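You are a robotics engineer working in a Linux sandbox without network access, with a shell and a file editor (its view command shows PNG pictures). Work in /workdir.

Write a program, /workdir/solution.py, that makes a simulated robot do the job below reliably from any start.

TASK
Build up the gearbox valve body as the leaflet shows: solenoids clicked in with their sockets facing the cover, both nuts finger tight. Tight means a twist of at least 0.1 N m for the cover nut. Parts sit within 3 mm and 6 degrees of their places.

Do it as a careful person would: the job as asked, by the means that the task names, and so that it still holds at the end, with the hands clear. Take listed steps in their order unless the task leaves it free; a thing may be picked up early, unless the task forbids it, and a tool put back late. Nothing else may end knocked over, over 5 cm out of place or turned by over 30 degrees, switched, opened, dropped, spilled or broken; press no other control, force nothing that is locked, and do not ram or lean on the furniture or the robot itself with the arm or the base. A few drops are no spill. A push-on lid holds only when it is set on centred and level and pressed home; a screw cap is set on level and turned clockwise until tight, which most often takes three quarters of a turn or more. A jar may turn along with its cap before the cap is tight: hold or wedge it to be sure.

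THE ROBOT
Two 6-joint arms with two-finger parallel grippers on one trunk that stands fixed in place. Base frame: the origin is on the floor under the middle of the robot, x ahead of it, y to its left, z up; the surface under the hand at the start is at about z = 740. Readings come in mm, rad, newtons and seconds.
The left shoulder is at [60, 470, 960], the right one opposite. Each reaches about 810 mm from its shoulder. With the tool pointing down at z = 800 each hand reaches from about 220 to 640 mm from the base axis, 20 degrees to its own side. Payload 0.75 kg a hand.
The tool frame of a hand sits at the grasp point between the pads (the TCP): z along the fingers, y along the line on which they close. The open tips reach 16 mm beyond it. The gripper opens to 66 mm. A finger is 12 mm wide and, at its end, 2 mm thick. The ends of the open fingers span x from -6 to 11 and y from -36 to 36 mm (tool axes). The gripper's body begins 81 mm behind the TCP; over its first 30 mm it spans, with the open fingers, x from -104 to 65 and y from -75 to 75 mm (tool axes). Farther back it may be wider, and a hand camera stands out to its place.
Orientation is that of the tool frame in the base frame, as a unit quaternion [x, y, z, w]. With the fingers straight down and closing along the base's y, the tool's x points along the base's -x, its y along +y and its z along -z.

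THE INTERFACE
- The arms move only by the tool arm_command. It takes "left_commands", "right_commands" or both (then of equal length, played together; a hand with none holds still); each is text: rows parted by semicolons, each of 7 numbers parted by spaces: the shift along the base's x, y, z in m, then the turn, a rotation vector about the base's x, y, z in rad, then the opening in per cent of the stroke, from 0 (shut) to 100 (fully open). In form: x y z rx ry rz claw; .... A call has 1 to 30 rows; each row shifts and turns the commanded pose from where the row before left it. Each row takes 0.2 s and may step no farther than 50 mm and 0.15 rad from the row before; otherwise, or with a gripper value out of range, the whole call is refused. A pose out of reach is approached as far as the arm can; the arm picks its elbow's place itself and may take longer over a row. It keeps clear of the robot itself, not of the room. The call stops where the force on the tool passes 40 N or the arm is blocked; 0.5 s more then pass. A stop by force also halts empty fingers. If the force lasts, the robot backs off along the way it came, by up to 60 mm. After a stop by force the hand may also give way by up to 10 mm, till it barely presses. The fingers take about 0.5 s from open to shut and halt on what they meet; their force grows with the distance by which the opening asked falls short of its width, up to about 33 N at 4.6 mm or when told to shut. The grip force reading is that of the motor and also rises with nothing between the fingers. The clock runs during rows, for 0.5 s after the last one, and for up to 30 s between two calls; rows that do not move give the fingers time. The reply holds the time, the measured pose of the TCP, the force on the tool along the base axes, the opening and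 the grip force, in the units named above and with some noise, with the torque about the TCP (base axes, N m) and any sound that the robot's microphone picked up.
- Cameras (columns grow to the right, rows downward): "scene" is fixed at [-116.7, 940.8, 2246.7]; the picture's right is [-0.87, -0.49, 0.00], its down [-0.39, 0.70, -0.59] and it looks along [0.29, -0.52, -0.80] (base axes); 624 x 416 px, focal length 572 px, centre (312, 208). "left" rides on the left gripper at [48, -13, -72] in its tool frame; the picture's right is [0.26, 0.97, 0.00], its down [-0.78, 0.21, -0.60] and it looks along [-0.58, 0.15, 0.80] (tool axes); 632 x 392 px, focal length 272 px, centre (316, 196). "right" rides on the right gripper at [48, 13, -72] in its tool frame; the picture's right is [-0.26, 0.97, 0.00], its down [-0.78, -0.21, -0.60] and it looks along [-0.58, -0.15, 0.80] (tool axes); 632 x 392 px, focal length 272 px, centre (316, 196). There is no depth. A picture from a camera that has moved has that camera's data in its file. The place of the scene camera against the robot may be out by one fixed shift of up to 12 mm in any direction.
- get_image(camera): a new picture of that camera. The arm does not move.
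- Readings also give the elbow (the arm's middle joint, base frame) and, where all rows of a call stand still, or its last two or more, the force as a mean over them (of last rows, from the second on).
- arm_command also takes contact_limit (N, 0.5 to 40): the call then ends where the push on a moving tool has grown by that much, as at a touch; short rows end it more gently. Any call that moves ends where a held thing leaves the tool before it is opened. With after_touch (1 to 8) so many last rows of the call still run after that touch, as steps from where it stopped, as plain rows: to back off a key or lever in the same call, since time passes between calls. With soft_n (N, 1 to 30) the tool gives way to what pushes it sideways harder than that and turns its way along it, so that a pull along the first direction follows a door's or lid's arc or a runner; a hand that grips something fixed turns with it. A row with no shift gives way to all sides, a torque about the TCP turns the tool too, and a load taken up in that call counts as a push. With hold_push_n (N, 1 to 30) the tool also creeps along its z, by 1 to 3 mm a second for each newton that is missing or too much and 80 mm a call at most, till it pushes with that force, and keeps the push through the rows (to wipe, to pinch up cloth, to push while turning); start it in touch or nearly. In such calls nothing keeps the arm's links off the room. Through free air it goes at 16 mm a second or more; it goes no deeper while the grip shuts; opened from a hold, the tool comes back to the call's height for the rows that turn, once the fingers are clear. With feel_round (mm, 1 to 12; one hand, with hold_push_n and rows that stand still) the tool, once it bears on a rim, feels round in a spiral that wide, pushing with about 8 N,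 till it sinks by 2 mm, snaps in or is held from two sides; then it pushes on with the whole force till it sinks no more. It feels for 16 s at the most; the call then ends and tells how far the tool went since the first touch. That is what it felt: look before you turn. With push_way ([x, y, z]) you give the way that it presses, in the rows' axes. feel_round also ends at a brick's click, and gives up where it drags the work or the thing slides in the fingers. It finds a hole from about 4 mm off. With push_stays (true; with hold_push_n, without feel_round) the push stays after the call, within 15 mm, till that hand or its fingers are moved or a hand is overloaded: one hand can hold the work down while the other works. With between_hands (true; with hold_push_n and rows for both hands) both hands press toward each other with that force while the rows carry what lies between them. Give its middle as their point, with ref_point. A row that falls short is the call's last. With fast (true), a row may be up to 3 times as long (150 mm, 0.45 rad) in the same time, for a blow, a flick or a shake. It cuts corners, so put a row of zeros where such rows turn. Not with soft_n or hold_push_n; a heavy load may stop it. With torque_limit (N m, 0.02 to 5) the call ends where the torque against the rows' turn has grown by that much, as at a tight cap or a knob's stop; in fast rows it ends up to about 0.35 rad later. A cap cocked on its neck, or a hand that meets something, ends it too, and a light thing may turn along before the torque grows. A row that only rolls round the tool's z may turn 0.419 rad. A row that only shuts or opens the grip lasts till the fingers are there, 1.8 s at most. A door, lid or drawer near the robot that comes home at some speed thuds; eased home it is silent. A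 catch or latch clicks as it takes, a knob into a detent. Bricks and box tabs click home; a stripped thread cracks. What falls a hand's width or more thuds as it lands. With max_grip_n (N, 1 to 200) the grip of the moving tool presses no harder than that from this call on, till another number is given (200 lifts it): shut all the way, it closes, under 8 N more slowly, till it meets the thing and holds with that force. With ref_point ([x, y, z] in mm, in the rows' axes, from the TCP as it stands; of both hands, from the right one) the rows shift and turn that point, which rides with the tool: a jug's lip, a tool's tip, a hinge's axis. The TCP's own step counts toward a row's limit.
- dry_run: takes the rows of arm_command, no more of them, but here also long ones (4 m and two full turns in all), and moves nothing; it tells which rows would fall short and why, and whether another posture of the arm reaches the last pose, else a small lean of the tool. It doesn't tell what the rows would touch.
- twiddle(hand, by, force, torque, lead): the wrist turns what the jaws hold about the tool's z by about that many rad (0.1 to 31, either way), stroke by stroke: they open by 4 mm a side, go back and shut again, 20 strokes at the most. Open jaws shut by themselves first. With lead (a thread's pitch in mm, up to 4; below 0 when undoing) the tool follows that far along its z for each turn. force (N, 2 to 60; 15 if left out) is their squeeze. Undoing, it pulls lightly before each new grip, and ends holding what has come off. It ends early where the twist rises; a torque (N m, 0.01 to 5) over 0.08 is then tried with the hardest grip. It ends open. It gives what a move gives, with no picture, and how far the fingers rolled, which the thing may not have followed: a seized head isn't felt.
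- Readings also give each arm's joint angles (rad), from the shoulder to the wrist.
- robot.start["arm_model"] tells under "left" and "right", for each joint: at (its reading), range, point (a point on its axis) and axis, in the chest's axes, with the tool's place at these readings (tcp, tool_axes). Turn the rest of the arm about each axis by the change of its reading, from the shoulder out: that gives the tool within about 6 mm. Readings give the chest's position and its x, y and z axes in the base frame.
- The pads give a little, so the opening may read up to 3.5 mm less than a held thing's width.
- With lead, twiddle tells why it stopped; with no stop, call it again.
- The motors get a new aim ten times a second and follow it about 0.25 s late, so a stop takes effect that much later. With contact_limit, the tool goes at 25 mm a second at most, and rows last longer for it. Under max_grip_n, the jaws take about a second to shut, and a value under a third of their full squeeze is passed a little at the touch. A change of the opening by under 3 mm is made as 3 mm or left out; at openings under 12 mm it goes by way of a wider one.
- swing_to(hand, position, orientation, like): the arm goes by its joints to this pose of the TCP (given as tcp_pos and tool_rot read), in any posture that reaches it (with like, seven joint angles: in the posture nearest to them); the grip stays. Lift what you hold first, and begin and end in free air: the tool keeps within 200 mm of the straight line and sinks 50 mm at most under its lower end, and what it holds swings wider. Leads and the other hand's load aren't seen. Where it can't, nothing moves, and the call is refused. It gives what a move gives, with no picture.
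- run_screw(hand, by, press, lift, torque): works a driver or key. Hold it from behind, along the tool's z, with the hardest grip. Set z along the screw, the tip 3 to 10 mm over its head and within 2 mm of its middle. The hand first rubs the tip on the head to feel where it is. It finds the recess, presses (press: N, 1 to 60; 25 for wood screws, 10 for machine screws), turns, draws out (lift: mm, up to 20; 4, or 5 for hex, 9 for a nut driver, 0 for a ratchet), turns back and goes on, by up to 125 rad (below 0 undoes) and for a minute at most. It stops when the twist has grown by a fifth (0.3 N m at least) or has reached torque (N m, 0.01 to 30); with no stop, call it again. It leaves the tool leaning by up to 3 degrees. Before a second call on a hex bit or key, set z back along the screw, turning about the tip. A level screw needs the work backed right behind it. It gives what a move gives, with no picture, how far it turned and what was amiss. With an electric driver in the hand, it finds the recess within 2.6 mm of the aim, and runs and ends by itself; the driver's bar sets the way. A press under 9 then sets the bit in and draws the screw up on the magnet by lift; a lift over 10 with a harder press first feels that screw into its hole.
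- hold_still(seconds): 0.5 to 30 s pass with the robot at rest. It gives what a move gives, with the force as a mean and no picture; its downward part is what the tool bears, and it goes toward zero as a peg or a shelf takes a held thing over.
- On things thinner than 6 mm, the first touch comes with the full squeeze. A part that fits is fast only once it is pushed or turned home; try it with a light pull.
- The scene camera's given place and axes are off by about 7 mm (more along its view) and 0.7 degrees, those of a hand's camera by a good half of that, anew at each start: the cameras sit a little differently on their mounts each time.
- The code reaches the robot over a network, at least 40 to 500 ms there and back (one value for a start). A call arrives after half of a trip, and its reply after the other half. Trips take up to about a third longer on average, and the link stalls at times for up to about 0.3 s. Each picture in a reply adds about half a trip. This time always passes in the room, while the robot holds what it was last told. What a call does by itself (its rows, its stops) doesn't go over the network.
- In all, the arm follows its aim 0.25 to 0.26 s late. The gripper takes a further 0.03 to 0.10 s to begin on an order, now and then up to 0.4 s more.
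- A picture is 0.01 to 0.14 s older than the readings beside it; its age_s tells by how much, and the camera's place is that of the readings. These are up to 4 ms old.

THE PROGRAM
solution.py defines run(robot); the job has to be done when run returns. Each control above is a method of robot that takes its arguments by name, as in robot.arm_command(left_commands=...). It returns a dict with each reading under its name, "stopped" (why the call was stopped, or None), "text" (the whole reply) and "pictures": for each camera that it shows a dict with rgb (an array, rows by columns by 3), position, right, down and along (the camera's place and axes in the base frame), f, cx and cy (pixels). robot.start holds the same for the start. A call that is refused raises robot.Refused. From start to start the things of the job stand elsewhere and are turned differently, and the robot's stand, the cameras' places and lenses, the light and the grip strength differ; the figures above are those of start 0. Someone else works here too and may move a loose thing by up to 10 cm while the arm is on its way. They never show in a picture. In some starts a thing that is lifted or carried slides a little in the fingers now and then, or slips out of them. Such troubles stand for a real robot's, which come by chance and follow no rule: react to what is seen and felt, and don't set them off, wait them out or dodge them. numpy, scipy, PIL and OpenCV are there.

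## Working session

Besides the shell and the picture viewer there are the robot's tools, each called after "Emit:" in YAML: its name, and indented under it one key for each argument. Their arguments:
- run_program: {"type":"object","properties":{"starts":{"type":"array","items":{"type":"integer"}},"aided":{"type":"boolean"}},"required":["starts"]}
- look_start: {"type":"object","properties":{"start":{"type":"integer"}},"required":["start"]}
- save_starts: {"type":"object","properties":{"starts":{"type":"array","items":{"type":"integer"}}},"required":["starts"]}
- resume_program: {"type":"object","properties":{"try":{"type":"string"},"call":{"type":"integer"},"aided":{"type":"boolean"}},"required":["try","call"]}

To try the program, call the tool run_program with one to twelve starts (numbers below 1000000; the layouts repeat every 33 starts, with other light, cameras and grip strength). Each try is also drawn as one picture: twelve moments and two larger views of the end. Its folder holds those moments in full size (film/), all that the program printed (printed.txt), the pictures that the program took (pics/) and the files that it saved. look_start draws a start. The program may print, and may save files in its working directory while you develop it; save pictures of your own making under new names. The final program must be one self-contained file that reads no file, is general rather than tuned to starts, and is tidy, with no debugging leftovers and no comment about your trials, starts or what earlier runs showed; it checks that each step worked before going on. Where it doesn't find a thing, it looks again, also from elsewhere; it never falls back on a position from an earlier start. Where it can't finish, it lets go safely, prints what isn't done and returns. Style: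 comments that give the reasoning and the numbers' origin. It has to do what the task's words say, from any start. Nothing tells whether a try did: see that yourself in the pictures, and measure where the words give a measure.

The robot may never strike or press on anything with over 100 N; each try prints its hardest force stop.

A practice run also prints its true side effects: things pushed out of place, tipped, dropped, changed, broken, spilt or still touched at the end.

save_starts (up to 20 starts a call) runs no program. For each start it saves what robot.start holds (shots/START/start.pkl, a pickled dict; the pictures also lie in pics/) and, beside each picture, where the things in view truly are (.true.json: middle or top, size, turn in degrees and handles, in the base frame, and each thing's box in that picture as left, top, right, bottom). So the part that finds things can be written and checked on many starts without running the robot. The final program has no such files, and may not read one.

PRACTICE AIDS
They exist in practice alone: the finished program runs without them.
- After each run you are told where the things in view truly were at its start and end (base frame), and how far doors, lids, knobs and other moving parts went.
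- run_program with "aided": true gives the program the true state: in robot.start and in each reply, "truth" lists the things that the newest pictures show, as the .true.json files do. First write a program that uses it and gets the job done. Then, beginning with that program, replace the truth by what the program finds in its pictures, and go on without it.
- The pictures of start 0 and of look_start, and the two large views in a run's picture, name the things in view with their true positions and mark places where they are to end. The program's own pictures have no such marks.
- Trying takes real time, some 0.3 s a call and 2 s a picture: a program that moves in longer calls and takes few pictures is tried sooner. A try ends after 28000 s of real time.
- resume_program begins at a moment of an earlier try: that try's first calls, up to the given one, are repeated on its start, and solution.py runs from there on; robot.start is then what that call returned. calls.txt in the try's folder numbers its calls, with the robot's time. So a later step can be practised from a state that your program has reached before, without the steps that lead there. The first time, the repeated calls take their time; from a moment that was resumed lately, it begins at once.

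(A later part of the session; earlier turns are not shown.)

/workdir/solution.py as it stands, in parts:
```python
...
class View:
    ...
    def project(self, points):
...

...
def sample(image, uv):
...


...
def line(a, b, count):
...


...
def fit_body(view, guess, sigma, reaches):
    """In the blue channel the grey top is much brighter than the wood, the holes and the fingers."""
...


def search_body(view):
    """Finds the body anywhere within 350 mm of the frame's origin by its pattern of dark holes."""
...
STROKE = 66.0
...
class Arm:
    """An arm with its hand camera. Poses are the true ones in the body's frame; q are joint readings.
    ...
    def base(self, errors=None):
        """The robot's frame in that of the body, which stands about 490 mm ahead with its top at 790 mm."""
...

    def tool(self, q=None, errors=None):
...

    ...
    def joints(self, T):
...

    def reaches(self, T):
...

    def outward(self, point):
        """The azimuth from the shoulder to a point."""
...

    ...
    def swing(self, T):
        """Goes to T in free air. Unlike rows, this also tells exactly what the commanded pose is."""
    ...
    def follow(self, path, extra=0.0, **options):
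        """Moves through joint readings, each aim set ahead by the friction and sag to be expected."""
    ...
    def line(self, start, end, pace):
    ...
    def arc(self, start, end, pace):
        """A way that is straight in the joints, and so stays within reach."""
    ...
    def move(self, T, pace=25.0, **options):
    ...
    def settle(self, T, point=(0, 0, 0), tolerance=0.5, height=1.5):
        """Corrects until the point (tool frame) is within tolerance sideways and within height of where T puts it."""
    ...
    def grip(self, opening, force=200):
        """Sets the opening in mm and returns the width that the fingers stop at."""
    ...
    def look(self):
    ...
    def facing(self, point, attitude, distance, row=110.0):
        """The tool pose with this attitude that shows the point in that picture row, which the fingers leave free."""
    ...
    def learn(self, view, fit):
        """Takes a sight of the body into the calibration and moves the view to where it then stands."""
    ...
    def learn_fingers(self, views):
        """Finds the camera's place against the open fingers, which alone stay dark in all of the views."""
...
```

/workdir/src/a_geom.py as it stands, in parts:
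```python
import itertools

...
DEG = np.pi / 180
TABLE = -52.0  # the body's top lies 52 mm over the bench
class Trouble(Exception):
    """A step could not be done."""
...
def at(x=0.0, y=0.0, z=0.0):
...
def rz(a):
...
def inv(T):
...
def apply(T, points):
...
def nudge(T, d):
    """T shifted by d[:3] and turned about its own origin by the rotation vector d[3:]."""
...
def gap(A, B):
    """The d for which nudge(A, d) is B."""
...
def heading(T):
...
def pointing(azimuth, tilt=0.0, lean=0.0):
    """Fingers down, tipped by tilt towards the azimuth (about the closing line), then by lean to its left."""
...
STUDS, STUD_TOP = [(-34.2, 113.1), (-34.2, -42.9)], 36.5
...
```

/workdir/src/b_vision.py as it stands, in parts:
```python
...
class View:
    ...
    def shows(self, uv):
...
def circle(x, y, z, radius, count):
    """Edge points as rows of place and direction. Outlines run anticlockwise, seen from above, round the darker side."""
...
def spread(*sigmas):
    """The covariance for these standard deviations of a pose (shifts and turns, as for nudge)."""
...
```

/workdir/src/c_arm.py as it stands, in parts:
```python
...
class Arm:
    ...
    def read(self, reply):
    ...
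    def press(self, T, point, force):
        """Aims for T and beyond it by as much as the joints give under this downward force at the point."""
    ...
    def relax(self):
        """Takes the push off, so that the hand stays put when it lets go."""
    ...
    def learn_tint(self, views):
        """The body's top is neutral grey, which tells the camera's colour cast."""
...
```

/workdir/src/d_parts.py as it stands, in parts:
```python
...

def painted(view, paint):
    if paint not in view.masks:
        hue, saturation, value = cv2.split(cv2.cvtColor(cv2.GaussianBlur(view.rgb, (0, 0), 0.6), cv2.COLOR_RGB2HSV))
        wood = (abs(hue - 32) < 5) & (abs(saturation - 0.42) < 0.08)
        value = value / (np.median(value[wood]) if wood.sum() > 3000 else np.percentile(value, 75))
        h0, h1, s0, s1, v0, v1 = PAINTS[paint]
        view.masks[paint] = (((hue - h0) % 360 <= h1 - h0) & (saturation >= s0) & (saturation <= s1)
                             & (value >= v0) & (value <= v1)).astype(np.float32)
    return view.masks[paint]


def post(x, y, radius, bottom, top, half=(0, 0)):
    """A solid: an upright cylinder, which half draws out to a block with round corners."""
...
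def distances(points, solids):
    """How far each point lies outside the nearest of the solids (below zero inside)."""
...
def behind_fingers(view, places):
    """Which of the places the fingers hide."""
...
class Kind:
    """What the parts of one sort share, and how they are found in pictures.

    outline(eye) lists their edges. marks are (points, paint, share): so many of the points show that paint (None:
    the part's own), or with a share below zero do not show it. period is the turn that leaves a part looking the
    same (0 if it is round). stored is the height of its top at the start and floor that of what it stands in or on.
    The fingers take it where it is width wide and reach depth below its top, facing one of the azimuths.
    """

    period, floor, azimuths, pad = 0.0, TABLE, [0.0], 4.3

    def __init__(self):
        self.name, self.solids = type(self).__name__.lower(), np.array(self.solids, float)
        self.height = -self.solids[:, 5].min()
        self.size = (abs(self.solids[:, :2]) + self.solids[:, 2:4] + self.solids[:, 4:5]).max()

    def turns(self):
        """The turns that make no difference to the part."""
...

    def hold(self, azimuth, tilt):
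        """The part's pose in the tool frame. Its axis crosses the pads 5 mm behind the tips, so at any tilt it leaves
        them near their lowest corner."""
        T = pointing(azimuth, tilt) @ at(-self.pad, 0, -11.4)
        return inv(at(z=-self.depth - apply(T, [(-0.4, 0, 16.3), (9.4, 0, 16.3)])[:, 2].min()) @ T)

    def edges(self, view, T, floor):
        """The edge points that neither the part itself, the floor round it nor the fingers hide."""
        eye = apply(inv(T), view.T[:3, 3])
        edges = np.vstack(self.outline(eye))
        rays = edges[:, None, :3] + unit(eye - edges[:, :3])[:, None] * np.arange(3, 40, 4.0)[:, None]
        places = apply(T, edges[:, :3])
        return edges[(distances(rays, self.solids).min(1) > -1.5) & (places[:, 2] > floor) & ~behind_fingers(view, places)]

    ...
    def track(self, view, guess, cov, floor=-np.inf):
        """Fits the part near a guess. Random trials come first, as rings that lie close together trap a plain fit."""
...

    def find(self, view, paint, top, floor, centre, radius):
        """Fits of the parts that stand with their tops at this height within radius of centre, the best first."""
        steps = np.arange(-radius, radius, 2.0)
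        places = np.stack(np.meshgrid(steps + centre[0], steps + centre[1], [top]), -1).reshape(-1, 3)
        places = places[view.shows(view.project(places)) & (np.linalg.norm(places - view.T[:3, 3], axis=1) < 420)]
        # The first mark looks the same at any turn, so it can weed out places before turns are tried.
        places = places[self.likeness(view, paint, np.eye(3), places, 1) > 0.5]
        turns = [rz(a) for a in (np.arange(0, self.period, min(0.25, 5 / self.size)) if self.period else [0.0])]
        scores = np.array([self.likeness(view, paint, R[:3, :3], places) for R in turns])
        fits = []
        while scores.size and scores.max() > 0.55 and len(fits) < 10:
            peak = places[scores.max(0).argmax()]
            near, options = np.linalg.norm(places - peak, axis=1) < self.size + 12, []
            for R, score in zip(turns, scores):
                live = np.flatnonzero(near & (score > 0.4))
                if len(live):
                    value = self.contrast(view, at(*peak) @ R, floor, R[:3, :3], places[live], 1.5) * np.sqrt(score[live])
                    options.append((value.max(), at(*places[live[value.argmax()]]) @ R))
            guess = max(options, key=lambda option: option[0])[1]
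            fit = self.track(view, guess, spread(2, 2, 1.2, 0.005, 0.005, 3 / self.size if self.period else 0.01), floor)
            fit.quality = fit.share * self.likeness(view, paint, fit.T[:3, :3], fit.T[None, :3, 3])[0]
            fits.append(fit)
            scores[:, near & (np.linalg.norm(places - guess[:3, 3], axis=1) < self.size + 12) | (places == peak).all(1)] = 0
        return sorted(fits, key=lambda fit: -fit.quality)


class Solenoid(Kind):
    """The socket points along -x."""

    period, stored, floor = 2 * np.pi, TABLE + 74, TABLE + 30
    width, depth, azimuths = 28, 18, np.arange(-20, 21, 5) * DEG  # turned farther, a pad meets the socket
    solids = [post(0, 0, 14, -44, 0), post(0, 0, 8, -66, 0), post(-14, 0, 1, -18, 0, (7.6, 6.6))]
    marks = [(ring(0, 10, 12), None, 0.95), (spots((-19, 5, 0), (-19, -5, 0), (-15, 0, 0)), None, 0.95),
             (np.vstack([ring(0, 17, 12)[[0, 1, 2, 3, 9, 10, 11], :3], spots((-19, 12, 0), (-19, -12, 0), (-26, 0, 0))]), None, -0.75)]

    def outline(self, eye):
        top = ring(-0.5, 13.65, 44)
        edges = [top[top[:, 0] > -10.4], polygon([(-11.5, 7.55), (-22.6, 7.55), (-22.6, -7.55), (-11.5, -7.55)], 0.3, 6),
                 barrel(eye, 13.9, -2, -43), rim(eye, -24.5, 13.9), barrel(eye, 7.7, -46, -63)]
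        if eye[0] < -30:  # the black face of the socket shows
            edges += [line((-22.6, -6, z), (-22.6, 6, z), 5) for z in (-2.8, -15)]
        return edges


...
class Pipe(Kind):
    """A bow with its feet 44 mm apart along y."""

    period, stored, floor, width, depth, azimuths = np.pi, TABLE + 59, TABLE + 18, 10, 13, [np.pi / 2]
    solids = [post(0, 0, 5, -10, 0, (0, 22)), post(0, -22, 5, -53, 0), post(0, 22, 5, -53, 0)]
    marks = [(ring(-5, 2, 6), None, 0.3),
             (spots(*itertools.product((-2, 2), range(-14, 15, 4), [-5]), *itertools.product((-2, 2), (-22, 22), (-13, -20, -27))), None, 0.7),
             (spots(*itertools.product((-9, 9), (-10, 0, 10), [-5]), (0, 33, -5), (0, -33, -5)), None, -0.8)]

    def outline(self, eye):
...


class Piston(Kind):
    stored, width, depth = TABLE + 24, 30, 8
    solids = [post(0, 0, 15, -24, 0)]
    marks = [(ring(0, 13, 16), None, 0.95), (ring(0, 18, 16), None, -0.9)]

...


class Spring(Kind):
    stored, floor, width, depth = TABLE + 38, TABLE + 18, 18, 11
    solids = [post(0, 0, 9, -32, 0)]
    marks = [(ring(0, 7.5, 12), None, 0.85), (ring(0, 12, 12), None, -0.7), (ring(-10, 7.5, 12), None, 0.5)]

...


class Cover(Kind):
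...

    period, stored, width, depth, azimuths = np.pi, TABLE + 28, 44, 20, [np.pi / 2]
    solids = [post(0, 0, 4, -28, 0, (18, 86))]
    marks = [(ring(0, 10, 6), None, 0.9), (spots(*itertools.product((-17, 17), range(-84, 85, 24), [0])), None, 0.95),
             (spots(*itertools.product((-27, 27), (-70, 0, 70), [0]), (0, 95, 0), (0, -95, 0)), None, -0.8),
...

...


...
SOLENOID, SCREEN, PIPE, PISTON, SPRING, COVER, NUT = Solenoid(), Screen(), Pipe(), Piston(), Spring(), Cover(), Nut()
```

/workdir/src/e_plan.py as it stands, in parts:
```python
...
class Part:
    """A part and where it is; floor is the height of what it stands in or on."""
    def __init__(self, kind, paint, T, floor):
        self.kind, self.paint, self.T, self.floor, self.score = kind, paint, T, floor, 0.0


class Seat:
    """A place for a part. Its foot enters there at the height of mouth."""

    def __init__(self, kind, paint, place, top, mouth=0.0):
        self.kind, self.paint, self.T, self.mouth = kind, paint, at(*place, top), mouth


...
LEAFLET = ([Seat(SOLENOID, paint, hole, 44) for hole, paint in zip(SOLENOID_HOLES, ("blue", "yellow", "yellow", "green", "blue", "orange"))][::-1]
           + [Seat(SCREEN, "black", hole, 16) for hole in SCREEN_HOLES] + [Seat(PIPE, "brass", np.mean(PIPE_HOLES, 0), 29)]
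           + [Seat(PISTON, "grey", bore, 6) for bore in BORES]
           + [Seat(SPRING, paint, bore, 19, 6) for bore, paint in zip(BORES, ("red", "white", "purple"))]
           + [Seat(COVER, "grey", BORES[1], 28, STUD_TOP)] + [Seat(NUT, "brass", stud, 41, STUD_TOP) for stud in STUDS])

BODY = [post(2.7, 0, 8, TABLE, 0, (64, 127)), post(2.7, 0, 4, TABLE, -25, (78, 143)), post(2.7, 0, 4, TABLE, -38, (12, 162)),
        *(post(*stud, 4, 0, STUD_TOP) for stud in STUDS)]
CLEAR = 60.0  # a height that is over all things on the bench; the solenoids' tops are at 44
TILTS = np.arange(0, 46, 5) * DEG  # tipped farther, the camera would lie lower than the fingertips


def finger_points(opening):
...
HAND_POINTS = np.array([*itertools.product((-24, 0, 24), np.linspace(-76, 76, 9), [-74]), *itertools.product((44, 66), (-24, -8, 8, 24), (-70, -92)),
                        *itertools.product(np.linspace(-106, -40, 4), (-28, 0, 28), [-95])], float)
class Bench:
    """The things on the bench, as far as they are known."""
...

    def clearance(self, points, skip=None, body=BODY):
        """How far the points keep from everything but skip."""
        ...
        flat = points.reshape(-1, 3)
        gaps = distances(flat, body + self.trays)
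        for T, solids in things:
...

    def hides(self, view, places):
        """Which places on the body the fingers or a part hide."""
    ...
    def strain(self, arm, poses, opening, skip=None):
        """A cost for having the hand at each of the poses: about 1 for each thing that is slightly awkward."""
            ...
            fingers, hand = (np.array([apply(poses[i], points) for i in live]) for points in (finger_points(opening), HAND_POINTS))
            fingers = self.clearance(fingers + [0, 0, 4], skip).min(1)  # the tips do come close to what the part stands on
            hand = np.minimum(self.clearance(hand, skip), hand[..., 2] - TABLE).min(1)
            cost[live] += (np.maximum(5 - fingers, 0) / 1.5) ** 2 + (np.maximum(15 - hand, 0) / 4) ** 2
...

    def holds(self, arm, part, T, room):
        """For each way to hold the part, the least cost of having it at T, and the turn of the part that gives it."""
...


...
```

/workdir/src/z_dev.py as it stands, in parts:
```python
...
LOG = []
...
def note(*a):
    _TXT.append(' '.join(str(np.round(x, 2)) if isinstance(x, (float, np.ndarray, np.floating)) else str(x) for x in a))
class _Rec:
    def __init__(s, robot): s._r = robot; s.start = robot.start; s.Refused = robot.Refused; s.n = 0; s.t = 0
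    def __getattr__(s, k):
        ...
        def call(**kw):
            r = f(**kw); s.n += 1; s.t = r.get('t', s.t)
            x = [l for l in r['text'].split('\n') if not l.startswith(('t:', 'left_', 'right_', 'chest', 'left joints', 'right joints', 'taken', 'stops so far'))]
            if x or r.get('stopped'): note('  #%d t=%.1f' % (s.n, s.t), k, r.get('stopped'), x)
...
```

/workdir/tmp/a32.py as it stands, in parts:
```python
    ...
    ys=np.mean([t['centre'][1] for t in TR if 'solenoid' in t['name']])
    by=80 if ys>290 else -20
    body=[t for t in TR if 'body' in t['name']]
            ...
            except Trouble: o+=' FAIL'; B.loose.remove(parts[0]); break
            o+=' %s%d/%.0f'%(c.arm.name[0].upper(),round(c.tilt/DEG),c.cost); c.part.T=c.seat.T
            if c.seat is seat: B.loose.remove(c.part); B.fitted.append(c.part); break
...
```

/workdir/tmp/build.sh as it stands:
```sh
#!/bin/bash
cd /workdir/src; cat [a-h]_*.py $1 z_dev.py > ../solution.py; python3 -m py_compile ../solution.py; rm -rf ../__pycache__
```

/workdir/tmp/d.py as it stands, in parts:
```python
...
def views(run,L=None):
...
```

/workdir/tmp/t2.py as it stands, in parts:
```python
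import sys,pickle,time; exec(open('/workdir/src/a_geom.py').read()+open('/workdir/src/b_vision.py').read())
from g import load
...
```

```bash
cd /workdir/src && python3 - <<'E'
s=open('d_parts.py').read()
a=s.index('    def hold(self'); b=s.index('    def edges(self')
s=s[:a]+'''    def hold(self, azimuth, tilt, lean):
        """The part's pose in the tool frame.

        Its axis crosses the pads 5 mm behind the tips, so at any tilt it leaves them near their lowest corner.
        """
        T = pointing(azimuth, tilt, lean) @ at(-self.pad, 0, -15 if lean else -11.4)
        tips = apply(T, list(itertools.product((-0.4, 9.4), (-self.width / 2 - self.room, self.width / 2 + self.room), [16.3])))[:, 2]
        return inv(at(z=-min(self.depth + 30 * abs(lean), self.height - 2) - tips.min()) @ T)

'''+s[b:]
s=s.replace("period, floor, azimuths, pad = 0.0, TABLE, [0.0], 4.3","period, floor, azimuths, leans, pad, room = 0.0, TABLE, [0.0], [0.0], 4.3, 6.0")
s=s.replace("    The fingers take it where it is width wide and reach depth below its top, facing one of the azimuths.\n","    The fingers come down with room to spare on each side, facing one of the azimuths, and take it where it is width\n    wide, as far as depth below its top.\n")
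s=s.replace("        self.height = -self.solids[:, 5].min()\n","        self.height, self.grips = -self.solids[:, 5].min(), np.array(list(itertools.product(self.azimuths, TILTS, self.leans)))\n")
s=s.replace("44, 20, [np.pi / 2]\n","44, 20, [np.pi / 2]\n    leans, room = np.arange(-28, 29, 7) * DEG, 9.0  # far out, only a hand that leans across it gets there\n")
s=s.replace("\n\ndef painted(","TILTS = np.arange(0, 46, 5) * DEG  # of the hand; tipped farther, the camera would lie lower than the fingertips\n\n\ndef painted(",1).replace("2.5]])\nTILTS","2.5]])\nTILTS")
open('d_parts.py','w').write(s)
s=open('e_plan.py').read()
s=s.replace("TILTS = np.arange(0, 46, 5) * DEG  # tipped farther, the camera would lie lower than the fingertips\n","")
s=s.replace("""            fingers = self.clearance(fingers + [0, 0, 4], skip).min(1)  # the tips do come close to what the part stands on
""","""            # The tips have to come close to what the part stands on, so their last 8 mm are not counted.
            fingers[..., 2] = np.maximum(fingers[..., 2], fingers[..., 2].min(1, keepdims=True) + 8)
            fingers = self.clearance(fingers, skip).min(1)
""")
a=s.index('    def holds(self')
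s=s[:a]+'''    def grips(self, arm, part, T, room):
        """For each way to grip the part, the least cost of having it at T, and the turn of the part that gives it."""
        kind = part.kind
        hands = [inv(kind.hold(*grip)) for grip in kind.grips]
        cost = self.strain(arm, [T @ rz(turn) @ hand for hand in hands for turn in kind.turns()], kind.width + 2 * room, part)
        cost = cost.reshape(len(hands), -1)
        return cost.min(1), kind.turns()[cost.argmin(1)]


class Carry:
    """The best way for one arm to take a part to a seat in one grip, given the costs of the grips at both ends."""

    def __init__(self, arm, part, seat, taking, leaving):
        azimuth, tilt, lean = part.kind.grips.T
        cost = taking[0] + leaving[0] + (tilt / (20 * DEG)) ** 2 + (lean / (10 * DEG)) ** 2
        if part.kind is SOLENOID:
            cost += (azimuth / (18 * DEG)) ** 4
        if seat.mouth > TABLE:  # a leaning grip is not exact enough to fit a part, and a nut is screwed on from above
            cost[(lean != 0) | (tilt > 0) & (part.kind is NUT)] = np.inf
        best = cost.argmin()
        self.arm, self.part, self.seat, self.cost, self.grip = arm, part, seat, cost[best], part.kind.grips[best]
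        self.hold, self.first, self.last = part.kind.hold(*self.grip), rz(taking[1][best]), rz(leaving[1][best])


def stopovers(bench, part):
    """Free places where a part can be stood to change arms or grip: in front of the body, or in a vacant hole."""
    kind = part.kind
    if kind is SOLENOID:
        seats = [Seat(kind, part.paint, seat.T[:2, 3], 45.5) for seat in LEAFLET if seat.kind is kind and seat.paint != part.paint]
        return [seat for seat in seats if bench.clearance(apply(seat.T, [(0, 0, -5)]), part)[0] > 20]
    seats = [Seat(kind, part.paint, (-165, y), TABLE + kind.height, TABLE) for y in range(-120, 121, 40)]
    foot = np.vstack([circle(x, y + side * half, 3 - kind.height, across + radius, 12)[:, :3]
                      for x, y, across, half, radius, _, _ in kind.solids for side in (-1, 0, 1)])
    return [seat for seat in seats if bench.clearance(apply(seat.T, foot), part).min() > 20]


def plan(bench, arms, parts, seat):
    """The next carry of one of the parts: straight to the seat, or to a stopover where that is much easier."""
    @functools.lru_cache(None)
    def grips(arm, part, place):
        return bench.grips(arm, part, place.T, part.kind.room if place is part else 3)

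    def best(part, start, goal):
        return min((Carry(arm, part, goal, grips(arm, part, start), grips(arm, part, goal)) for arm in arms), key=lambda carry: carry.cost)

    direct = min((best(part, part, seat) for part in parts), key=lambda carry: carry.cost)
    options = [(direct.cost, direct)]
    if direct.cost > STOPOVER_COST:
        part = min(parts, key=lambda part: min(grips(arm, part, part)[0].min() for arm in arms))
        for stop in stopovers(bench, part):
            first = best(part, part, stop)
            options.append((first.cost + best(part, stop, seat).cost + STOPOVER_COST, first))
    cost, carry = min(options, key=lambda option: option[0])
    if cost > 80:
        raise Trouble("no grip reaches both the part and its place")
    return carry
'''
s=s.replace("CLEAR = 60.0","STOPOVER_COST = 4.0\nCLEAR = 60.0")
open('e_plan.py','w').write(s)
s=open('a_geom.py').read().replace("import itertools","import functools\nimport itertools"); open('a_geom.py','w').write(s)
E
cd ../tmp; sed -i "s/o+=' %s%d\/%.0f'%(c.arm.name\[0\].upper(),round(c.tilt\/DEG),c.cost)/o+=' %s%d%s\/%.0f'%(c.arm.name[0].upper(),round(c.grip[1]\/DEG),'~%d'%round(c.grip[2]\/DEG) if c.grip[2] else '',c.cost)/; s/by=80 if ys>290 else -20/by=80 if ys>300 else -20/" a32.py; export OMP_NUM_THREADS=1; (python3 a32.py 0 1 2 7 8 11 > o1 & python3 a32.py 12 20 30 31 13 16 > o2; wait; cat o1 o2)
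```

```text
0 80 409 8s sol L10/0 L40/7|sol L35/5|sol L25/2|sol L15/2|sol L20/2|sol L20/2|scr R20/2|scr R15/1|pip R15/2|pis R30/2 L0/0|pis R20/1 L0/0|pis R5/0 L5/0|spr R0/0 L0/0|spr R0/0 L0/0|spr L30/3|cov L0/1|nut?|nut?
1 80 348 8s sol L45/8|sol L35/5|sol L25/3|sol L20/2|sol L20/2|sol L20/2|scr L25/2|scr R15/1|pip R15/2|pis R5/0 L0/0|pis R40/5|pis R0/0 L5/0|spr R0/0 L0/0|spr R0/0 L0/0|spr L30/2|cov L15/2|nut?|nut?
2 80 372 10s sol L10/0 L40/7|sol L25/6|sol L25/2|sol L20/2|sol L20/2|sol L20/2|scr R20/2|scr R15/1|pip R15/1|pis R0/0 L0/0|pis R15/1 L0/0|pis R0/0 L5/0|spr R0/0 L0/0|spr R0/0 L0/0|spr L30/3|cov L5~21/7 L0/0|nut?|nut?
7 -20 274 5s sol L35/6 R35/5|sol L25/4 R45/9 R35/5|sol L20/1 L45/8|sol L35/6|sol L20/5|sol L20/3|scr R5/0|scr R0/0|pip R0/1|pis R30/3|pis R20/1|pis R30/3|spr R30/3|spr R20/1|spr R10/1|cov L25~28/10 L15/1|nut?|nut?
8 80 388 12s sol L40/9|sol L10/0 L35/4|sol L25/3|sol L20/2|sol L15/2|sol?|scr R20/2|scr R15/1|pip R15/1|pis R20/1 L0/0|pis R5/0 L0/0|pis R5/0 L5/0|spr R0/0 L0/0|spr R0/0 L0/0|spr R30/4|cov L0~14/3 L0/0|nut R0/0 L0/0|nut?
11 80 403 11s sol L40/9|sol L30/4|sol L25/2|sol L20/2|sol L20/2|sol L20/2|scr R25/2|scr R15/1|pip R15/1|pis R20/1 L0/0|pis R5/0 L0/0|pis R5/0 L5/0|spr R0/0 L0/0|spr R0/0 L0/0|spr R30/4|cov L10~28/9 L0/0|nut?|nut?
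12 -20 240 4s sol L40/6 R35/5|sol L40/6 R45/9|sol L20/1 L45/8|sol L40/6|sol L25/3|sol L20/2|scr R5/0|scr R0/0|pip R0/1|pis R30/3|pis R20/1|pis R10/1|spr R30/3|spr R20/1|spr R10/1|cov L25~28/11 L15/1|nut?|nut?
20 -20 251 4s sol L25/4 R45/9|sol L45/7 R45/9|sol L20/1 L45/8|sol L20/1 L35/5|sol L20/5|sol L20/2|scr R5/0|scr R0/0|pip R0/1|pis R30/2|pis R20/1|pis R10/0|spr R30/3|spr R20/1|spr R10/1|cov L15~-7/2 L15/1|nut?|nut?
30 -20 198 4s sol L20/5 R45/9|sol L20/5 R45/9 R35/5|sol L20/1 L45/8|sol L15/2 L35/5|sol L20/2 L30/3|sol L20/2|scr R5/0|scr R0/0|pip R0/0|pis R35/4|pis R20/1|pis R10/0|spr R30/3|spr R20/2|spr R10/1|cov L15~28/10 L15/1|nut?|nut?
31 80 404 9s sol L45/9|sol L25/6|sol L25/2|sol L20/2|sol L20/2|sol L20/2|scr R20/2|scr R15/1|pip R15/2|pis R5/0 L0/0|pis R45/5|pis R0/0 L5/0|spr R0/0 L0/0|spr R0/0 L0/0|spr R30/4|cov L10~21/5 L0/0|nut?|nut?
13 80 400 10s sol L40/10|sol L35/5|sol L25/2|sol L20/2|sol L20/2|sol L20/2|scr R20/2|scr R15/1|pip R15/2|pis R10/0 L0/0|pis R45/6|pis R5/0 L5/0|spr R0/0 L0/0|spr R0/0 L0/0|spr L30/3|cov L45/8|nut?|nut?
16 80 342 13s sol L10/0 L40/7|sol L10/0 L35/4|sol L20/3|sol L10/5|sol L15/2|sol L15/2|scr R20/2|scr R15/1|pip R15/2|pis R0/0 L0/0|pis R0/0 L0/0|pis R0/0 L5/0|spr R0/0 L0/0|spr R0/0 L0/0|spr R0/0 L5/0|cov L0~14/2 L0/0|nut?|nut?
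```

```bash
cd /workdir/src && python3 - <<'E'
s=open('e_plan.py').read()
s=s.replace("self.kind, self.paint, self.T, self.floor, self.score = kind, paint, T, floor, 0.0","self.kind, self.paint, self.T, self.floor = kind, paint, T, floor\n        self.score, self.stops = 0.0, 0  # how surely it was seen; how often it has been set down on the way")
s=s.replace("best(part, stop, seat).cost + STOPOVER_COST, first))","best(part, stop, seat).cost + STOPOVER_COST * 4 ** part.stops, first))")
s=s.replace('''    """A place for a part. Its foot enters there at the height of mouth."""

    def __init__(self, kind, paint, place, top, mouth=0.0):
        self.kind, self.paint, self.T, self.mouth = kind, paint, at(*place, top), mouth
''','''    """A place for a part. Its foot enters there at the height of mouth, and it shows from floor up."""

    def __init__(self, kind, paint, place, top, mouth=0.0, floor=None):
        self.kind, self.paint, self.T, self.mouth = kind, paint, at(*place, top), mouth
        self.floor = mouth if floor is None else floor
''')
s=s.replace('28, STUD_TOP)]','28, STUD_TOP, 0)]').replace('41, STUD_TOP) for','41, STUD_TOP, 28) for')
open('e_plan.py','w').write(s)
s=open('d_parts.py').read()
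s=s.replace("period, floor, azimuths, leans, pad, room = 0.0, TABLE, [0.0], [0.0], 4.3, 6.0","period, floor, azimuths, leans, pad, room, side = 0.0, TABLE, [0.0], [0.0], 4.3, 6.0, \"right\"\n    push, span = 15.0, 4.0")
s=s.replace("    wide, as far as depth below its top.\n","    wide, as far as depth below its top. It is pushed home with push newtons, if need be by fingertips span apart.\n")
s=s.replace("a pad meets the socket\n","a pad meets the socket\n    side, push, span = \"left\", 28.0, 8.0\n")
s=s.replace("10, 13, [np.pi / 2]\n","10, 13, [np.pi / 2]\n    push, span = 12.0, 14.0\n")
s=s.replace("TABLE + 24, 30, 8\n","TABLE + 24, 30, 8\n    span = 23.5  # on its rim\n")
s=s.replace("TABLE + 18, 18, 11\n","TABLE + 18, 18, 11\n    push, span = 3.0, 13.0\n")
s=s.replace("leans across it gets there\n","leans across it gets there\n    side, span = \"left\", 12.0\n")
s=s.replace('''    def find(self, view, paint''','''    def sureness(self, view, paint, fit):
        """The quality of a fit from close by, where the fingers may hide some of the paint."""
        points, own, share = self.marks[0]
        places = apply(fit.T, points[:, :3])
        places = places[~behind_fingers(view, places) & view.shows(view.project(places))]
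        shown = sample(painted(view, own or paint), view.project(places)[None]).mean() if len(places) else share
        return fit.share * min(1, shown / share + 0.4)

    def find(self, view, paint''')
open('d_parts.py','w').write(s)
E
cat > f_job.py <<'E'


# ---------------------------------------------------------------- the job

class Astray(Trouble):
    """A part is not where it was thought to be, so the bench has to be searched again."""


def slack(T, hand, point, shift, turn):
    """The covariance of a part at T that may shift and turn by so much along the hand's axes, about a point."""
    A = np.kron(np.eye(2), hand[:3, :3])
    A[:3, 3:] = np.cross(hand[:3, :3].T, T[:3, 3] - apply(hand, point)).T
    return A @ spread(*shift, *turn) @ A.T


class Job:
    def __init__(self, robot):
        self.robot, self.bench = robot, Bench()
        self.arms = [Arm(robot, "left"), Arm(robot, "right")]

    # -- getting about

    def resting(self, arm):
        return at(-170, -30 - 400 * arm.side, 210) @ pointing(0)

    def park(self, arm):
        if not arm.parked:
            self.travel(arm, self.resting(arm))
            arm.parked = True

    def travel(self, arm, T):
        """Straight up until the hand and its load are over everything, across, and straight down to T."""
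        for other in self.arms:
            if other is not arm:
                self.park(other)
        arm.parked = False
        points = np.vstack([HAND_POINTS, finger_points(arm.width)])
        if arm.part:
            corners = [(x, y * (half + radius), bottom) for x in (-15, 15) for y in (-1, 1) for _, _, _, half, radius, bottom, _ in arm.part.kind.solids]
            points = np.vstack([points, apply(arm.hold, corners)])

        def lacking(A):
            return max(0.0, CLEAR - apply(A, points)[:, 2].min())

        start = arm.tool()
        ends = [at(z=lacking(A)) @ A for A in (start, T)]
        sag = at(z=max(lacking(arm.tool(q)) for q in arm.arc(*ends, 30)))
        up, over = (sag @ A for A in ends)
        self.guard(arm, arm.follow(arm.line(start, up, 22) + arm.arc(up, over, 32) + arm.line(over, T, 18)))

    def guard(self, arm, went):
        """Checks a move that should have met nothing."""
        if arm.part and arm.width < arm.part.kind.width / 2:
            self.lose(arm)
        if not went:
            arm.swing(at(z=30) @ arm.tool())
            if arm.part and arm.width < arm.part.kind.width / 2:
                self.lose(arm)
            raise Trouble("the hand was stopped on its way")

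    def lose(self, arm):
        part, arm.part = arm.part, None
        self.bench.loose.remove(part)
        arm.opening = STROKE
        arm.swing(at(z=20) @ arm.tool())
        raise Astray(f"the {part.kind.name} slipped out of the fingers")

    # -- looking round

    def calibrate(self, arm):
        """Looks at the body with each wrist joint at several angles, which tells how far the readings are off."""
        s = -arm.side
        arm.swing(arm.facing((0, 30 * s, 0), pointing(arm.outward((0, 0))), 300, 130))
        arm.parked, views = False, []
        for y, roll, tilt, lean, distance in ((30, 0, 0, 0, 300), (40, 60, 0, 0, 210), (50, 0, 0, 22, 200), (60, 0, -20, 0, 220),
                                              (40, -60, 0, 0, 210), (50, 0, 0, -22, 200), (0, 0, 25, 0, 190), (70, 20, 0, 0, 160)):
            if views:
                azimuth = arm.outward((0, y * s))
                attitude = pointing(azimuth, tilt * DEG, lean * DEG) @ rz(roll * DEG * s)
                poses = [arm.facing((-back * np.cos(azimuth), y * s - back * np.sin(azimuth), 0), attitude, distance) for back in range(0, 200, 20)]
                arm.follow(arm.arc(arm.tool(), next(filter(arm.reaches, poses), poses[-1]), 40))
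            views.append(arm.look())
            fit = fit_body(views[-1], np.eye(4), spread(20, 20, 20, 0.1, 0.1, 0.1), (16, 12, 8, 5, 3, 2))
            if fit.share < 0.6 or not arm.sights:
                fit = search_body(views[-1])
            if fit.hits > 100:
                arm.learn(views[-1], fit)
            if len(views) == 5 and arm.sights:
                arm.learn_fingers(views)
        note(arm.name, len(arm.sights), arm.errors * ([1e3] * 6 + [1] * 3 + [1e3] * 3 + [1] * 3 + [1e3]))
        if len(arm.sights) < 4:
            raise Trouble("the valve body was not seen")
        arm.learn_tint(views)

    def view(self, arm, point, tilt, distance):
        """A picture with the point in the part of it that the open fingers leave free, or None if out of reach."""
        arm.opening = STROKE
        for more in range(0, 41, 5):
            T = arm.facing(point, pointing(0, tilt + more * DEG) @ rz(-15 * DEG * arm.side), distance, 75)
            if arm.reaches(T):
                self.travel(arm, T)
                return arm.look()
        return None

    def survey(self, arm):
        """Finds the loose parts on one arm's side of the body, row by row until all are there."""
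        bench = self.bench
        bench.loose = [part for part in bench.loose if part.kind.side != arm.name or part.stops]
        stock = collections.Counter((seat.kind, seat.paint) for seat in LEAFLET if seat.kind.side == arm.name)
        stock -= collections.Counter((part.kind, part.paint) for part in bench.loose + bench.fitted)
        known, seen = list(bench.loose), []
        middle = 300 if arm.name == "left" else -235
        for y, tilt in ((middle, 18), (middle + 110, 10), (middle - 110, 10), (middle, 30), (middle + 220, 18), (middle - 220, 18)):
            for x in range(285, 740, 90):
                view = self.view(arm, apply(arm.base(), (x, y, 755)), tilt * DEG, 290)
                for kind, paint in stock if view else ():
                    for fit in kind.find(view, paint, kind.stored, kind.floor, view.T[:2, 3] + [130, 0], 300):
                        self.record(seen, kind, paint, fit, view)
            bench.loose, missing = list(known), stock.copy()
            for part in sorted(seen, key=lambda part: -part.score):
                key = part.kind, part.paint
                if part.score > 0.3 and missing[key] and bench.clearance(apply(part.T, [(0, 0, -10)]), trays=False)[0] > 3:
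                    missing[key] -= 1
                    bench.loose.append(part)
            note('survey', arm.name, y, [(p.kind.name[:3], p.paint[:3], round(float(p.score), 2), p in bench.loose) for p in seen if p.score > .2], dict(+missing))
            if not +missing:
                break
        bench.trays += [post(*part.T[:2, 3], 34, TABLE, part.floor) for part in bench.loose if part not in known and part.floor > TABLE]

    @staticmethod
    def record(seen, kind, paint, fit, view):
        """Adds a sighting. Lookalikes, as on the leaflet, are at another height and so shift from view to view."""
        if fit.quality < 0.42:
            return
        part = next((part for part in seen if (part.kind, part.paint) == (kind, paint) and np.linalg.norm(gap(part.T, fit.T)[:2]) < 9), None)
        if part is None:
            part = Part(kind, paint, fit.T, kind.floor)
            part.best, part.view = 0, None
            seen.append(part)
        if part.view is not view:
            part.score += fit.quality - 0.3
        merit = fit.quality ** 3 / np.linalg.norm(view.T[:3, 3] - fit.T[:3, 3])
        if merit > part.best:
            part.best, part.T = merit, fit.T
        part.view = view

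    def check_body(self, arm, view):
        """Refines the calibration for the arm's present posture, if enough of the body shows."""
        fit = fit_body(view, np.eye(4), spread(1.5, 1.5, 1.5, 0.006, 0.006, 0.006), (5, 3, 2), lambda places: self.bench.hides(view, places))
        note('    body', fit.hits, fit.share, gap(np.eye(4), fit.T) * [1, 1, 1, 57, 57, 57])
        if fit.hits > 50 and fit.share > 0.6:
            arm.learn(view, fit)

    # -- handling

    def pick(self, carry):
        arm, part, kind = carry.arm, carry.part, carry.part.kind
        hand = carry.first @ inv(carry.hold)
        arm.opening = kind.width + 2 * kind.room
        self.travel(arm, at(z=kind.depth + 22) @ part.T @ hand)
        view = arm.look()
        fit = kind.track(view, part.T, spread(3, 3, 1.5, 0.004, 0.004, 0.12 if kind is NUT else 0.05), part.floor)
        sure = kind.sureness(view, part.paint, fit)
        note('  pick', view.id, fit.hits, fit.share, sure, gap(part.T, fit.T) * [1, 1, 1, 57, 57, 57])
        if sure < 0.5 or fit.hits < 20:
            self.bench.loose.remove(part)
            raise Astray(f"the {kind.name} is no longer where it was")
        part.T = at(*fit.T[:3, 3]) @ rz(heading(fit.T if kind.period else part.T))
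        T, tips = part.T @ hand, (kind.pad, 0, 12)
        self.guard(arm, arm.move(at(z=kind.depth + 4) @ T, 10))
        arm.settle(at(z=kind.depth + 4) @ T, tips, 1.0, 2.0)
        self.guard(arm, arm.move(T, 6))
        arm.settle(T, tips, 0.8, 0.8)
        note('    at', gap(T, arm.tool()) * [1, 1, 1, 57, 57, 57])
        width = arm.grip(0)
        note('    width', width, gap(T, arm.tool()) * [1, 1, 1, 57, 57, 57])
        # The pads give by up to 3.5 mm; a leaning grip or one over a nut's corners is wider.
        if not kind.width - 4 < width < kind.width * 1.17 + 0.5:
            arm.grip(kind.width + 2 * kind.room)
            arm.move(at(z=40) @ arm.tool(), 10)
            self.bench.loose.remove(part)
            raise Astray(f"the fingers closed at {width:.0f} mm on the {kind.name}")
        # The pads centre the part and square it up, except for a solenoid's turn about its own axis.
        off, axis = gap(carry.hold, inv(arm.tool()) @ part.T @ carry.first), carry.hold[:3, 2]
        turn = [0, off[4], 0] + axis * (axis @ off[3:]) * (kind is SOLENOID)
        arm.part, arm.hold = part, nudge(carry.hold, np.r_[off[0], 0, off[2], turn])
        self.guard(arm, arm.move(at(z=part.floor + kind.height - part.T[2, 3] + 10) @ arm.tool(), 6))

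    def check_hold(self, arm, view):
        """Looks whether the part has slid in the fingers."""
        kind, T, pads = arm.part.kind, view.tool @ arm.hold, (arm.part.kind.pad, 0, 11)
        still = kind.track(view, T, slack(T, view.tool, pads, (0.5, 0.4, 0.5), (0.004, 0.006, 0.01)))
        slid = kind.track(view, T, slack(T, view.tool, pads, (3, 0.4, 4), (0.004, 0.08, 0.03)))
        note('    hold', view.id, still.hits, still.share, gap(arm.hold, inv(view.tool) @ still.T) * [1, 1, 1, 57, 57, 57], slid.hits, slid.share, gap(arm.hold, inv(view.tool) @ slid.T) * [1, 1, 1, 57, 57, 57])
        LOG.append(('hold', view.id, kind.name, T, still.T, slid.T))
        if slid.share > max(0.55, still.share + 0.15):
            arm.hold = inv(view.tool) @ slid.T
        elif still.share > 0.55:
            arm.hold = inv(view.tool) @ still.T

    def let_go(self, arm, seat):
        part, arm.part = arm.part, None
        part.T, part.floor = seat.T, seat.floor
        arm.relax()
        arm.grip(min(STROKE, arm.width + 8))
        self.guard(arm, arm.move(at(z=part.kind.depth + 20) @ arm.tool(), 8))

    def set_down(self, carry):
        """Stands the part on the bench."""
        arm, seat = carry.arm, carry.seat
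        self.travel(arm, at(z=10) @ seat.T @ carry.last @ inv(arm.hold))
        if not carry.grip[2]:
            self.check_hold(arm, arm.look())
        T = seat.T @ carry.last @ inv(arm.hold)
        arm.settle(at(z=8) @ T, tolerance=1.5)
        arm.follow(arm.line(at(z=8) @ T, at(z=-3) @ T, 3))
        note('    set down', gap(T, arm.tool()) * [1, 1, 1, 57, 57, 57])
        self.let_go(arm, seat)
        carry.part.T = seat.T @ carry.last

    def enter(self, carry):
        """Brings the part's foot into the mouth of its seat and returns the hand's pose for the seated part."""
        arm, seat, kind = carry.arm, carry.seat, carry.part.kind
        touch = at(z=seat.mouth + kind.height - seat.T[2, 3])
        self.travel(arm, at(z=7) @ touch @ seat.T @ carry.last @ inv(arm.hold))
        # If the foot does not go in where it is seen to belong, it is tried on two rings round that place.
        for trial, (radius, angle) in enumerate([(0, 0), (0, 0)] + [(r, a) for r in (1.8, 3.6) for a in np.arange(6) * np.pi / 3 + r]):
            if trial in (0, 1, 8):
                view = arm.look()
                self.check_body(arm, view)
                self.check_hold(arm, view)
            T = at(radius * np.cos(angle), radius * np.sin(angle)) @ seat.T @ carry.last @ inv(arm.hold)
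            over, foot = at(z=4) @ touch @ T, apply(arm.hold, (0, 0, -kind.height))
            self.guard(arm, arm.move(over, 6))
            arm.settle(over, foot, 0.6, 1.5)
            note('    over', np.r_[apply(arm.tool(), foot) - apply(over, foot), 57 * gap(over, arm.tool())[3:]], arm.joints(over)[1])
            inside = at(z=-2 if kind is NUT else -8) @ touch @ T
            arm.follow(arm.line(over, inside, 2.5))
            note('    inside', gap(inside, arm.tool()) * [1, 1, 1, 57, 57, 57], force(arm))
            if gap(inside, arm.tool())[2] < 4:
                return T, inside
            self.guard(arm, arm.move(at(z=7) @ touch @ T, 5))
        raise Trouble(f"the {kind.name} does not go in")

    def insert(self, carry, home):
        """Slides the part in and, if it is to stay, pushes it home. Returns whether it was heard to snap in."""
        arm, seat, kind = carry.arm, carry.seat, carry.part.kind
        T, inside = self.enter(carry)
        T = at(z=max(0, kind.depth + 1 - seat.T[2, 3])) @ T  # the fingertips stay off the body
        arm.follow(arm.line(inside, T, 5))
        snapped = "snap" in arm.reply["text"]
        note('    down', gap(T, arm.tool()) * [1, 1, 1, 57, 57, 57], force(arm))
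        for push in np.linspace(0, kind.push, int(kind.push / 7) + 2)[1:] if home else [4]:
            if snapped:
                break
            went = arm.press(T, seat.T[:3, 3], push)
            snapped = "snap" in arm.reply["text"]
            note('    press', push, gap(T, arm.tool()) * [1, 1, 1, 57, 57, 57], force(arm), arm.width)
            if not went:
                break
        self.let_go(arm, seat)
        return snapped

    def misfit(self, arm, part, seat):
        """How the part is off its seat (as for nudge), or None where it is not seen there."""
        view = arm.look()
        self.check_body(arm, view)
        fit = part.kind.track(view, seat.T, spread(0.6, 0.6, 4, 0.02, 0.02, 0.06 if part.kind is not NUT else 0.3), seat.floor)
        sure = part.kind.sureness(view, part.paint, fit)
        note('    misfit', view.id, fit.hits, fit.share, sure, gap(seat.T, fit.T) * [1, 1, 1, 57, 57, 57], np.sqrt(fit.cov[2, 2]))
        return gap(seat.T, fit.T) if sure > 0.45 else None

    def tamp(self, arm, part, seat, high, push):
        """Pushes the part down with the fingertips. Returns whether it was heard to snap in."""
        kind, options = part.kind, []
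        for tilt in TILTS:
            tips = (4.5 + min(4.9, tilt / DEG), 0, 16.3)
            options += [(tilt, seat.T @ pointing(azimuth, tilt) @ inv(at(*tips)))
                        for azimuth in (np.arange(-30, 31, 10) * DEG if kind is PIPE else np.arange(-90, 91, 15) * DEG)]
        cost = self.bench.strain(arm, [T for _, T in options], kind.span, part) + [(tilt / (20 * DEG)) ** 2 for tilt, _ in options]
        T = options[cost.argmin()][1]
        note('  tamp', high, push, cost.min(), options[cost.argmin()][0] / DEG)
        arm.opening = kind.span
        self.travel(arm, at(z=high + 6) @ T)
        arm.settle(at(z=high + 5) @ T, (4.5, 0, 16), 0.8, 2.0)
        arm.follow(arm.line(at(z=high + 5) @ T, T, 3))
        snapped = "snap" in arm.reply["text"]
        for step in np.linspace(0, push, int(push / 7) + 2)[1:]:
            went = snapped or arm.press(T, seat.T[:3, 3], step)
            snapped |= "snap" in arm.reply["text"]
            note('    press', step, gap(T, arm.tool()) * [1, 1, 1, 57, 57, 57], force(arm))
            if snapped or not went:
                break
        arm.relax()
        self.guard(arm, arm.move(at(z=15) @ arm.tool(), 8))
        arm.opening = kind.width + 2 * kind.room
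        self.guard(arm, arm.move(at(z=15) @ arm.tool(), 8))
        return snapped

    def screw(self, carry):
        arm, seat = carry.arm, carry.seat
        T, inside = self.enter(carry)
        arm.press(inside, seat.T[:3, 3], 3)
        for _ in range(3):
            arm.read(self.robot.twiddle(hand=arm.name, by=31, force=15, torque=0.2, lead=1.25))
            note('    twiddle', gap(T, arm.tool()) * [1, 1, 1, 57, 57, 57], force(arm), arm.width)
            if "twist" in arm.reply["text"]:
                break
        arm.part, carry.part.T = None, seat.T
        arm.opening = 25
        arm.swing(at(z=35) @ arm.tool())

    def fit(self, seat):
        """Takes a part of the right sort to the seat, by way of stopovers where needed."""
        bench = self.bench
        for _ in range(8):
            parts = [part for part in bench.loose if (part.kind, part.paint) == (seat.kind, seat.paint)]
            try:
                if not parts:
                    raise Astray(f"no {seat.paint} {seat.kind.name} was found")
                carry = plan(bench, self.arms, [part for part in parts if part.stops] or parts, seat)
                arm, part = carry.arm, carry.part
                note(seat.kind.name, seat.paint, arm.name, 'stop' if carry.seat is not seat else '', carry.seat.T[:2, 3], carry.grip / DEG, carry.cost, heading(carry.first) / DEG, heading(carry.last) / DEG, 'call', self.robot.n)
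                self.pick(carry)
                if carry.seat is not seat:
                    part.stops += 1
                    self.set_down(carry) if carry.seat.mouth == TABLE else self.insert(carry, False)
                    continue
                snapped = self.screw(carry) if seat.kind is NUT else self.insert(carry, True)
                bench.loose.remove(part)
                bench.fitted.append(part)
                off = self.misfit(arm, part, seat)
                if seat.kind is SOLENOID and not snapped or seat.kind not in (SOLENOID, NUT, SPRING):
                    self.tamp(arm, part, seat, max(off[2], 0) if off is not None else 8, 33 if seat.kind is SOLENOID else 25)
                    self.misfit(arm, part, seat)
                return
            except Astray as trouble:
                note('ASTRAY', trouble)
                self.survey(next(arm for arm in self.arms if arm.name == seat.kind.side))
        raise Trouble(f"the {seat.paint} {seat.kind.name} could not be brought to its place")

    def prepare(self):
        for arm in self.arms[::-1]:
            arm.swing(self.resting(arm))
            arm.parked = True
        for arm in self.arms:
            arm.errors[12:] = self.arms[0].errors[12:]
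            self.calibrate(arm)
            self.survey(arm)
            self.park(arm)
E
sed -i 's/^import functools/import collections\nimport functools/' a_geom.py
python3 - <<'E'
s=open('e_plan.py').read()
s=s.replace("def clearance(self, points, skip=None, body=BODY):","def clearance(self, points, skip=None, body=BODY, trays=True):").replace("distances(flat, body + self.trays)","distances(flat, body + self.trays * trays)")
open('e_plan.py','w').write(s)
s=open('z_dev.py').read()
s=s.replace("class _Rec:","def force(a): return np.array(a.reply[a.name + '_wrist_force'])\nclass _Rec:")
s=s.replace("'taken', 'stops so far'))]","'taken', 'stops so far', 'truth'))]")
open('z_dev.py','w').write(s)
E
cat > x7.py <<'E'
def run(robot):
    job = Job(robot)
    job.prepare()
    for seat in LEAFLET:
        job.fit(seat)
    for arm in job.arms: job.park(arm)
E
../tmp/build.sh x7.py; wc -l ../solution.py
```

```text
1336 ../solution.py
```

Emit:
run_program:
  starts: [0,7]
  aided: true

```text
start 0: the program ran to its end; ended at 1354 s after 817 calls; force stops 0; side effects: none; picture: runs/016_start0/film.png
truly, at the start (base frame, mm): accumulator piston middle [607.0, -87.0, 752.0], turned -97.0 degrees; coil spring middle [381.0, -180.0, 762.0], turned -59.0 degrees; accumulator piston middle [589.0, -137.0, 752.0], turned -99.0 degrees; coil spring middle [408.0, -223.0, 762.0], turned -59.0 degrees; accumulator piston middle [580.0, -229.0, 752.0], turned -61.0 degrees; coil spring middle [355.0, -137.0, 762.0], turned -59.0 degrees; oil screen middle [305.0, -151.0, 766.0], turned -59.0 degrees; oil screen middle [326.0, -185.0, 766.0], turned -59.0 degrees; feed pipe middle [361.0, -242.0, 772.0], turned -59.0 degrees; accumulator cover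 middle [609.0, 335.0, 755.0], turned -104.0 degrees; shift solenoid middle [415.0, 468.0, 781.0], turned -59.0 degrees; shift solenoid middle [442.0, 425.0, 781.0], turned -59.0 degrees; shift solenoid middle [468.0, 383.0, 781.0], turned -59.0 degrees; shift solenoid middle [361.0, 435.0, 781.0], turned -59.0 degrees; shift solenoid middle [387.0, 392.0, 781.0], turned -59.0 degrees; shift solenoid middle [413.0, 349.0, 781.0], turned -59.0 degrees
truly, at the end (base frame, mm): oil screen middle [493.0, -35.0, 788.0], turned -59.0 degrees; oil screen middle [493.0, 0.0, 788.0], turned -88.0 degrees; feed pipe middle [443.0, -18.0, 794.0], turned -90.0 degrees; accumulator cover middle [458.0, 115.0, 807.0], turned 90.0 degrees; shift solenoid middle [537.0, 185.0, 803.0], turned -89.0 degrees; shift solenoid middle [537.0, 17.0, 803.0], turned -88.0 degrees; shift solenoid middle [537.0, 59.0, 803.0], turned -89.0 degrees; shift solenoid middle [537.0, -25.0, 803.0], turned -90.0 degrees; shift solenoid middle [537.0, 101.0, 803.0], turned -90.0 degrees; shift solenoid middle [537.0, 143.0, 803.0], turned -91.0 degrees; cover nut middle [452.0, 14.0, 799.0], turned -143.0 degrees; cover nut middle [458.0, 193.0, 826.0], turned -89.0 degrees; solenoid holder middle [416.0, 411.0, 755.0], turned -58.0 degrees; spring holder middle [358.0, -196.0, 749.0], turned -58.0 degrees

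start 7: the program ran to its end; ended at 326 s after 221 calls; force stops 1, the hardest at 40 N; side effects: vb solenoid3 is still touched; picture: runs/016_start7/film.png
truly, at the start (base frame, mm): accumulator piston middle [514.0, -257.0, 752.0], turned -97.0 degrees; coil spring middle [402.0, -297.0, 762.0], turned -65.0 degrees; accumulator piston middle [572.0, -229.0, 752.0], turned -76.0 degrees; coil spring middle [422.0, -343.0, 762.0], turned -65.0 degrees; accumulator piston middle [701.0, -271.0, 752.0], turned -69.0 degrees; coil spring middle [381.0, -252.0, 762.0], turned -65.0 degrees; oil screen middle [329.0, -259.0, 766.0], turned -65.0 degrees; oil screen middle [346.0, -296.0, 766.0], turned -65.0 degrees; feed pipe middle [374.0, -356.0, 772.0], turned -65.0 degrees; accumulator cover middle [669.0, 131.0, 755.0], turned -80.0 degrees; shift solenoid middle [474.0, 302.0, 781.0], turned -119.0 degrees; shift solenoid middle [449.0, 258.0, 781.0], turned -119.0 degrees; shift solenoid middle [425.0, 215.0, 781.0], turned -119.0 degrees; shift solenoid middle [418.0, 333.0, 781.0], turned -119.0 degrees; shift solenoid middle [393.0, 289.0, 781.0], turned -119.0 degrees; shift solenoid middle [369.0, 246.0, 781.0], turned -119.0 degrees
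truly, at the end (base frame, mm): accumulator piston middle [514.0, -257.0, 752.0], turned -97.0 degrees; coil spring middle [402.0, -297.0, 762.0], turned -65.0 degrees; accumulator piston middle [572.0, -229.0, 752.0], turned -76.0 degrees; coil spring middle [422.0, -343.0, 762.0], turned -65.0 degrees; accumulator piston middle [701.0, -271.0, 752.0], turned -69.0 degrees; coil spring middle [381.0, -252.0, 762.0], turned -65.0 degrees; oil screen middle [329.0, -259.0, 766.0], turned -65.0 degrees; oil screen middle [346.0, -296.0, 766.0], turned -65.0 degrees; feed pipe middle [374.0, -356.0, 772.0], turned -65.0 degrees; accumulator cover middle [669.0, 131.0, 755.0], turned -80.0 degrees; shift solenoid middle [537.0, -83.0, 803.0], turned -90.0 degrees; shift solenoid middle [446.0, 261.0, 781.0], turned -117.0 degrees; shift solenoid middle [537.0, 86.0, 804.0], turned -93.0 degrees; shift solenoid middle [537.0, -125.0, 803.0], turned -88.0 degrees; shift solenoid middle [390.0, 290.0, 781.0], turned -117.0 degrees; cover nut middle [676.0, -216.0, 746.0], turned -74.0 degrees
^^^^^^
  File "solution.py", line 1170, in enter
    self.travel(arm, at(z=7) @ touch @ seat.T @ carry.last @ inv(arm.hold))
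    ~~~~~~~~~~~^^^^^^^^^^^^^^^^^^^^^^^^^^^^^^^^^^^^^^^^^^^^^^^^^^^^^^^^^^^^
  File "solution.py", line 994, in travel
    self.guard(arm, arm.follow(arm.line(start, up, 22) + arm.arc(up, over, 32) + arm.line(over, T, 18)))
    ~~~~~~~~~~^^^^^^^^^^^^^^^^^^^^^^^^^^^^^^^^^^^^^^^^^^^^^^^^^^^^^^^^^^^^^^^^^^^^^^^^^^^^^^^^^^^^^^^^^^
  File "solution.py", line 1004, in guard
    raise Trouble("the hand was stopped on its way")
<run_path>.Trouble: the hand was stopped on its way
```

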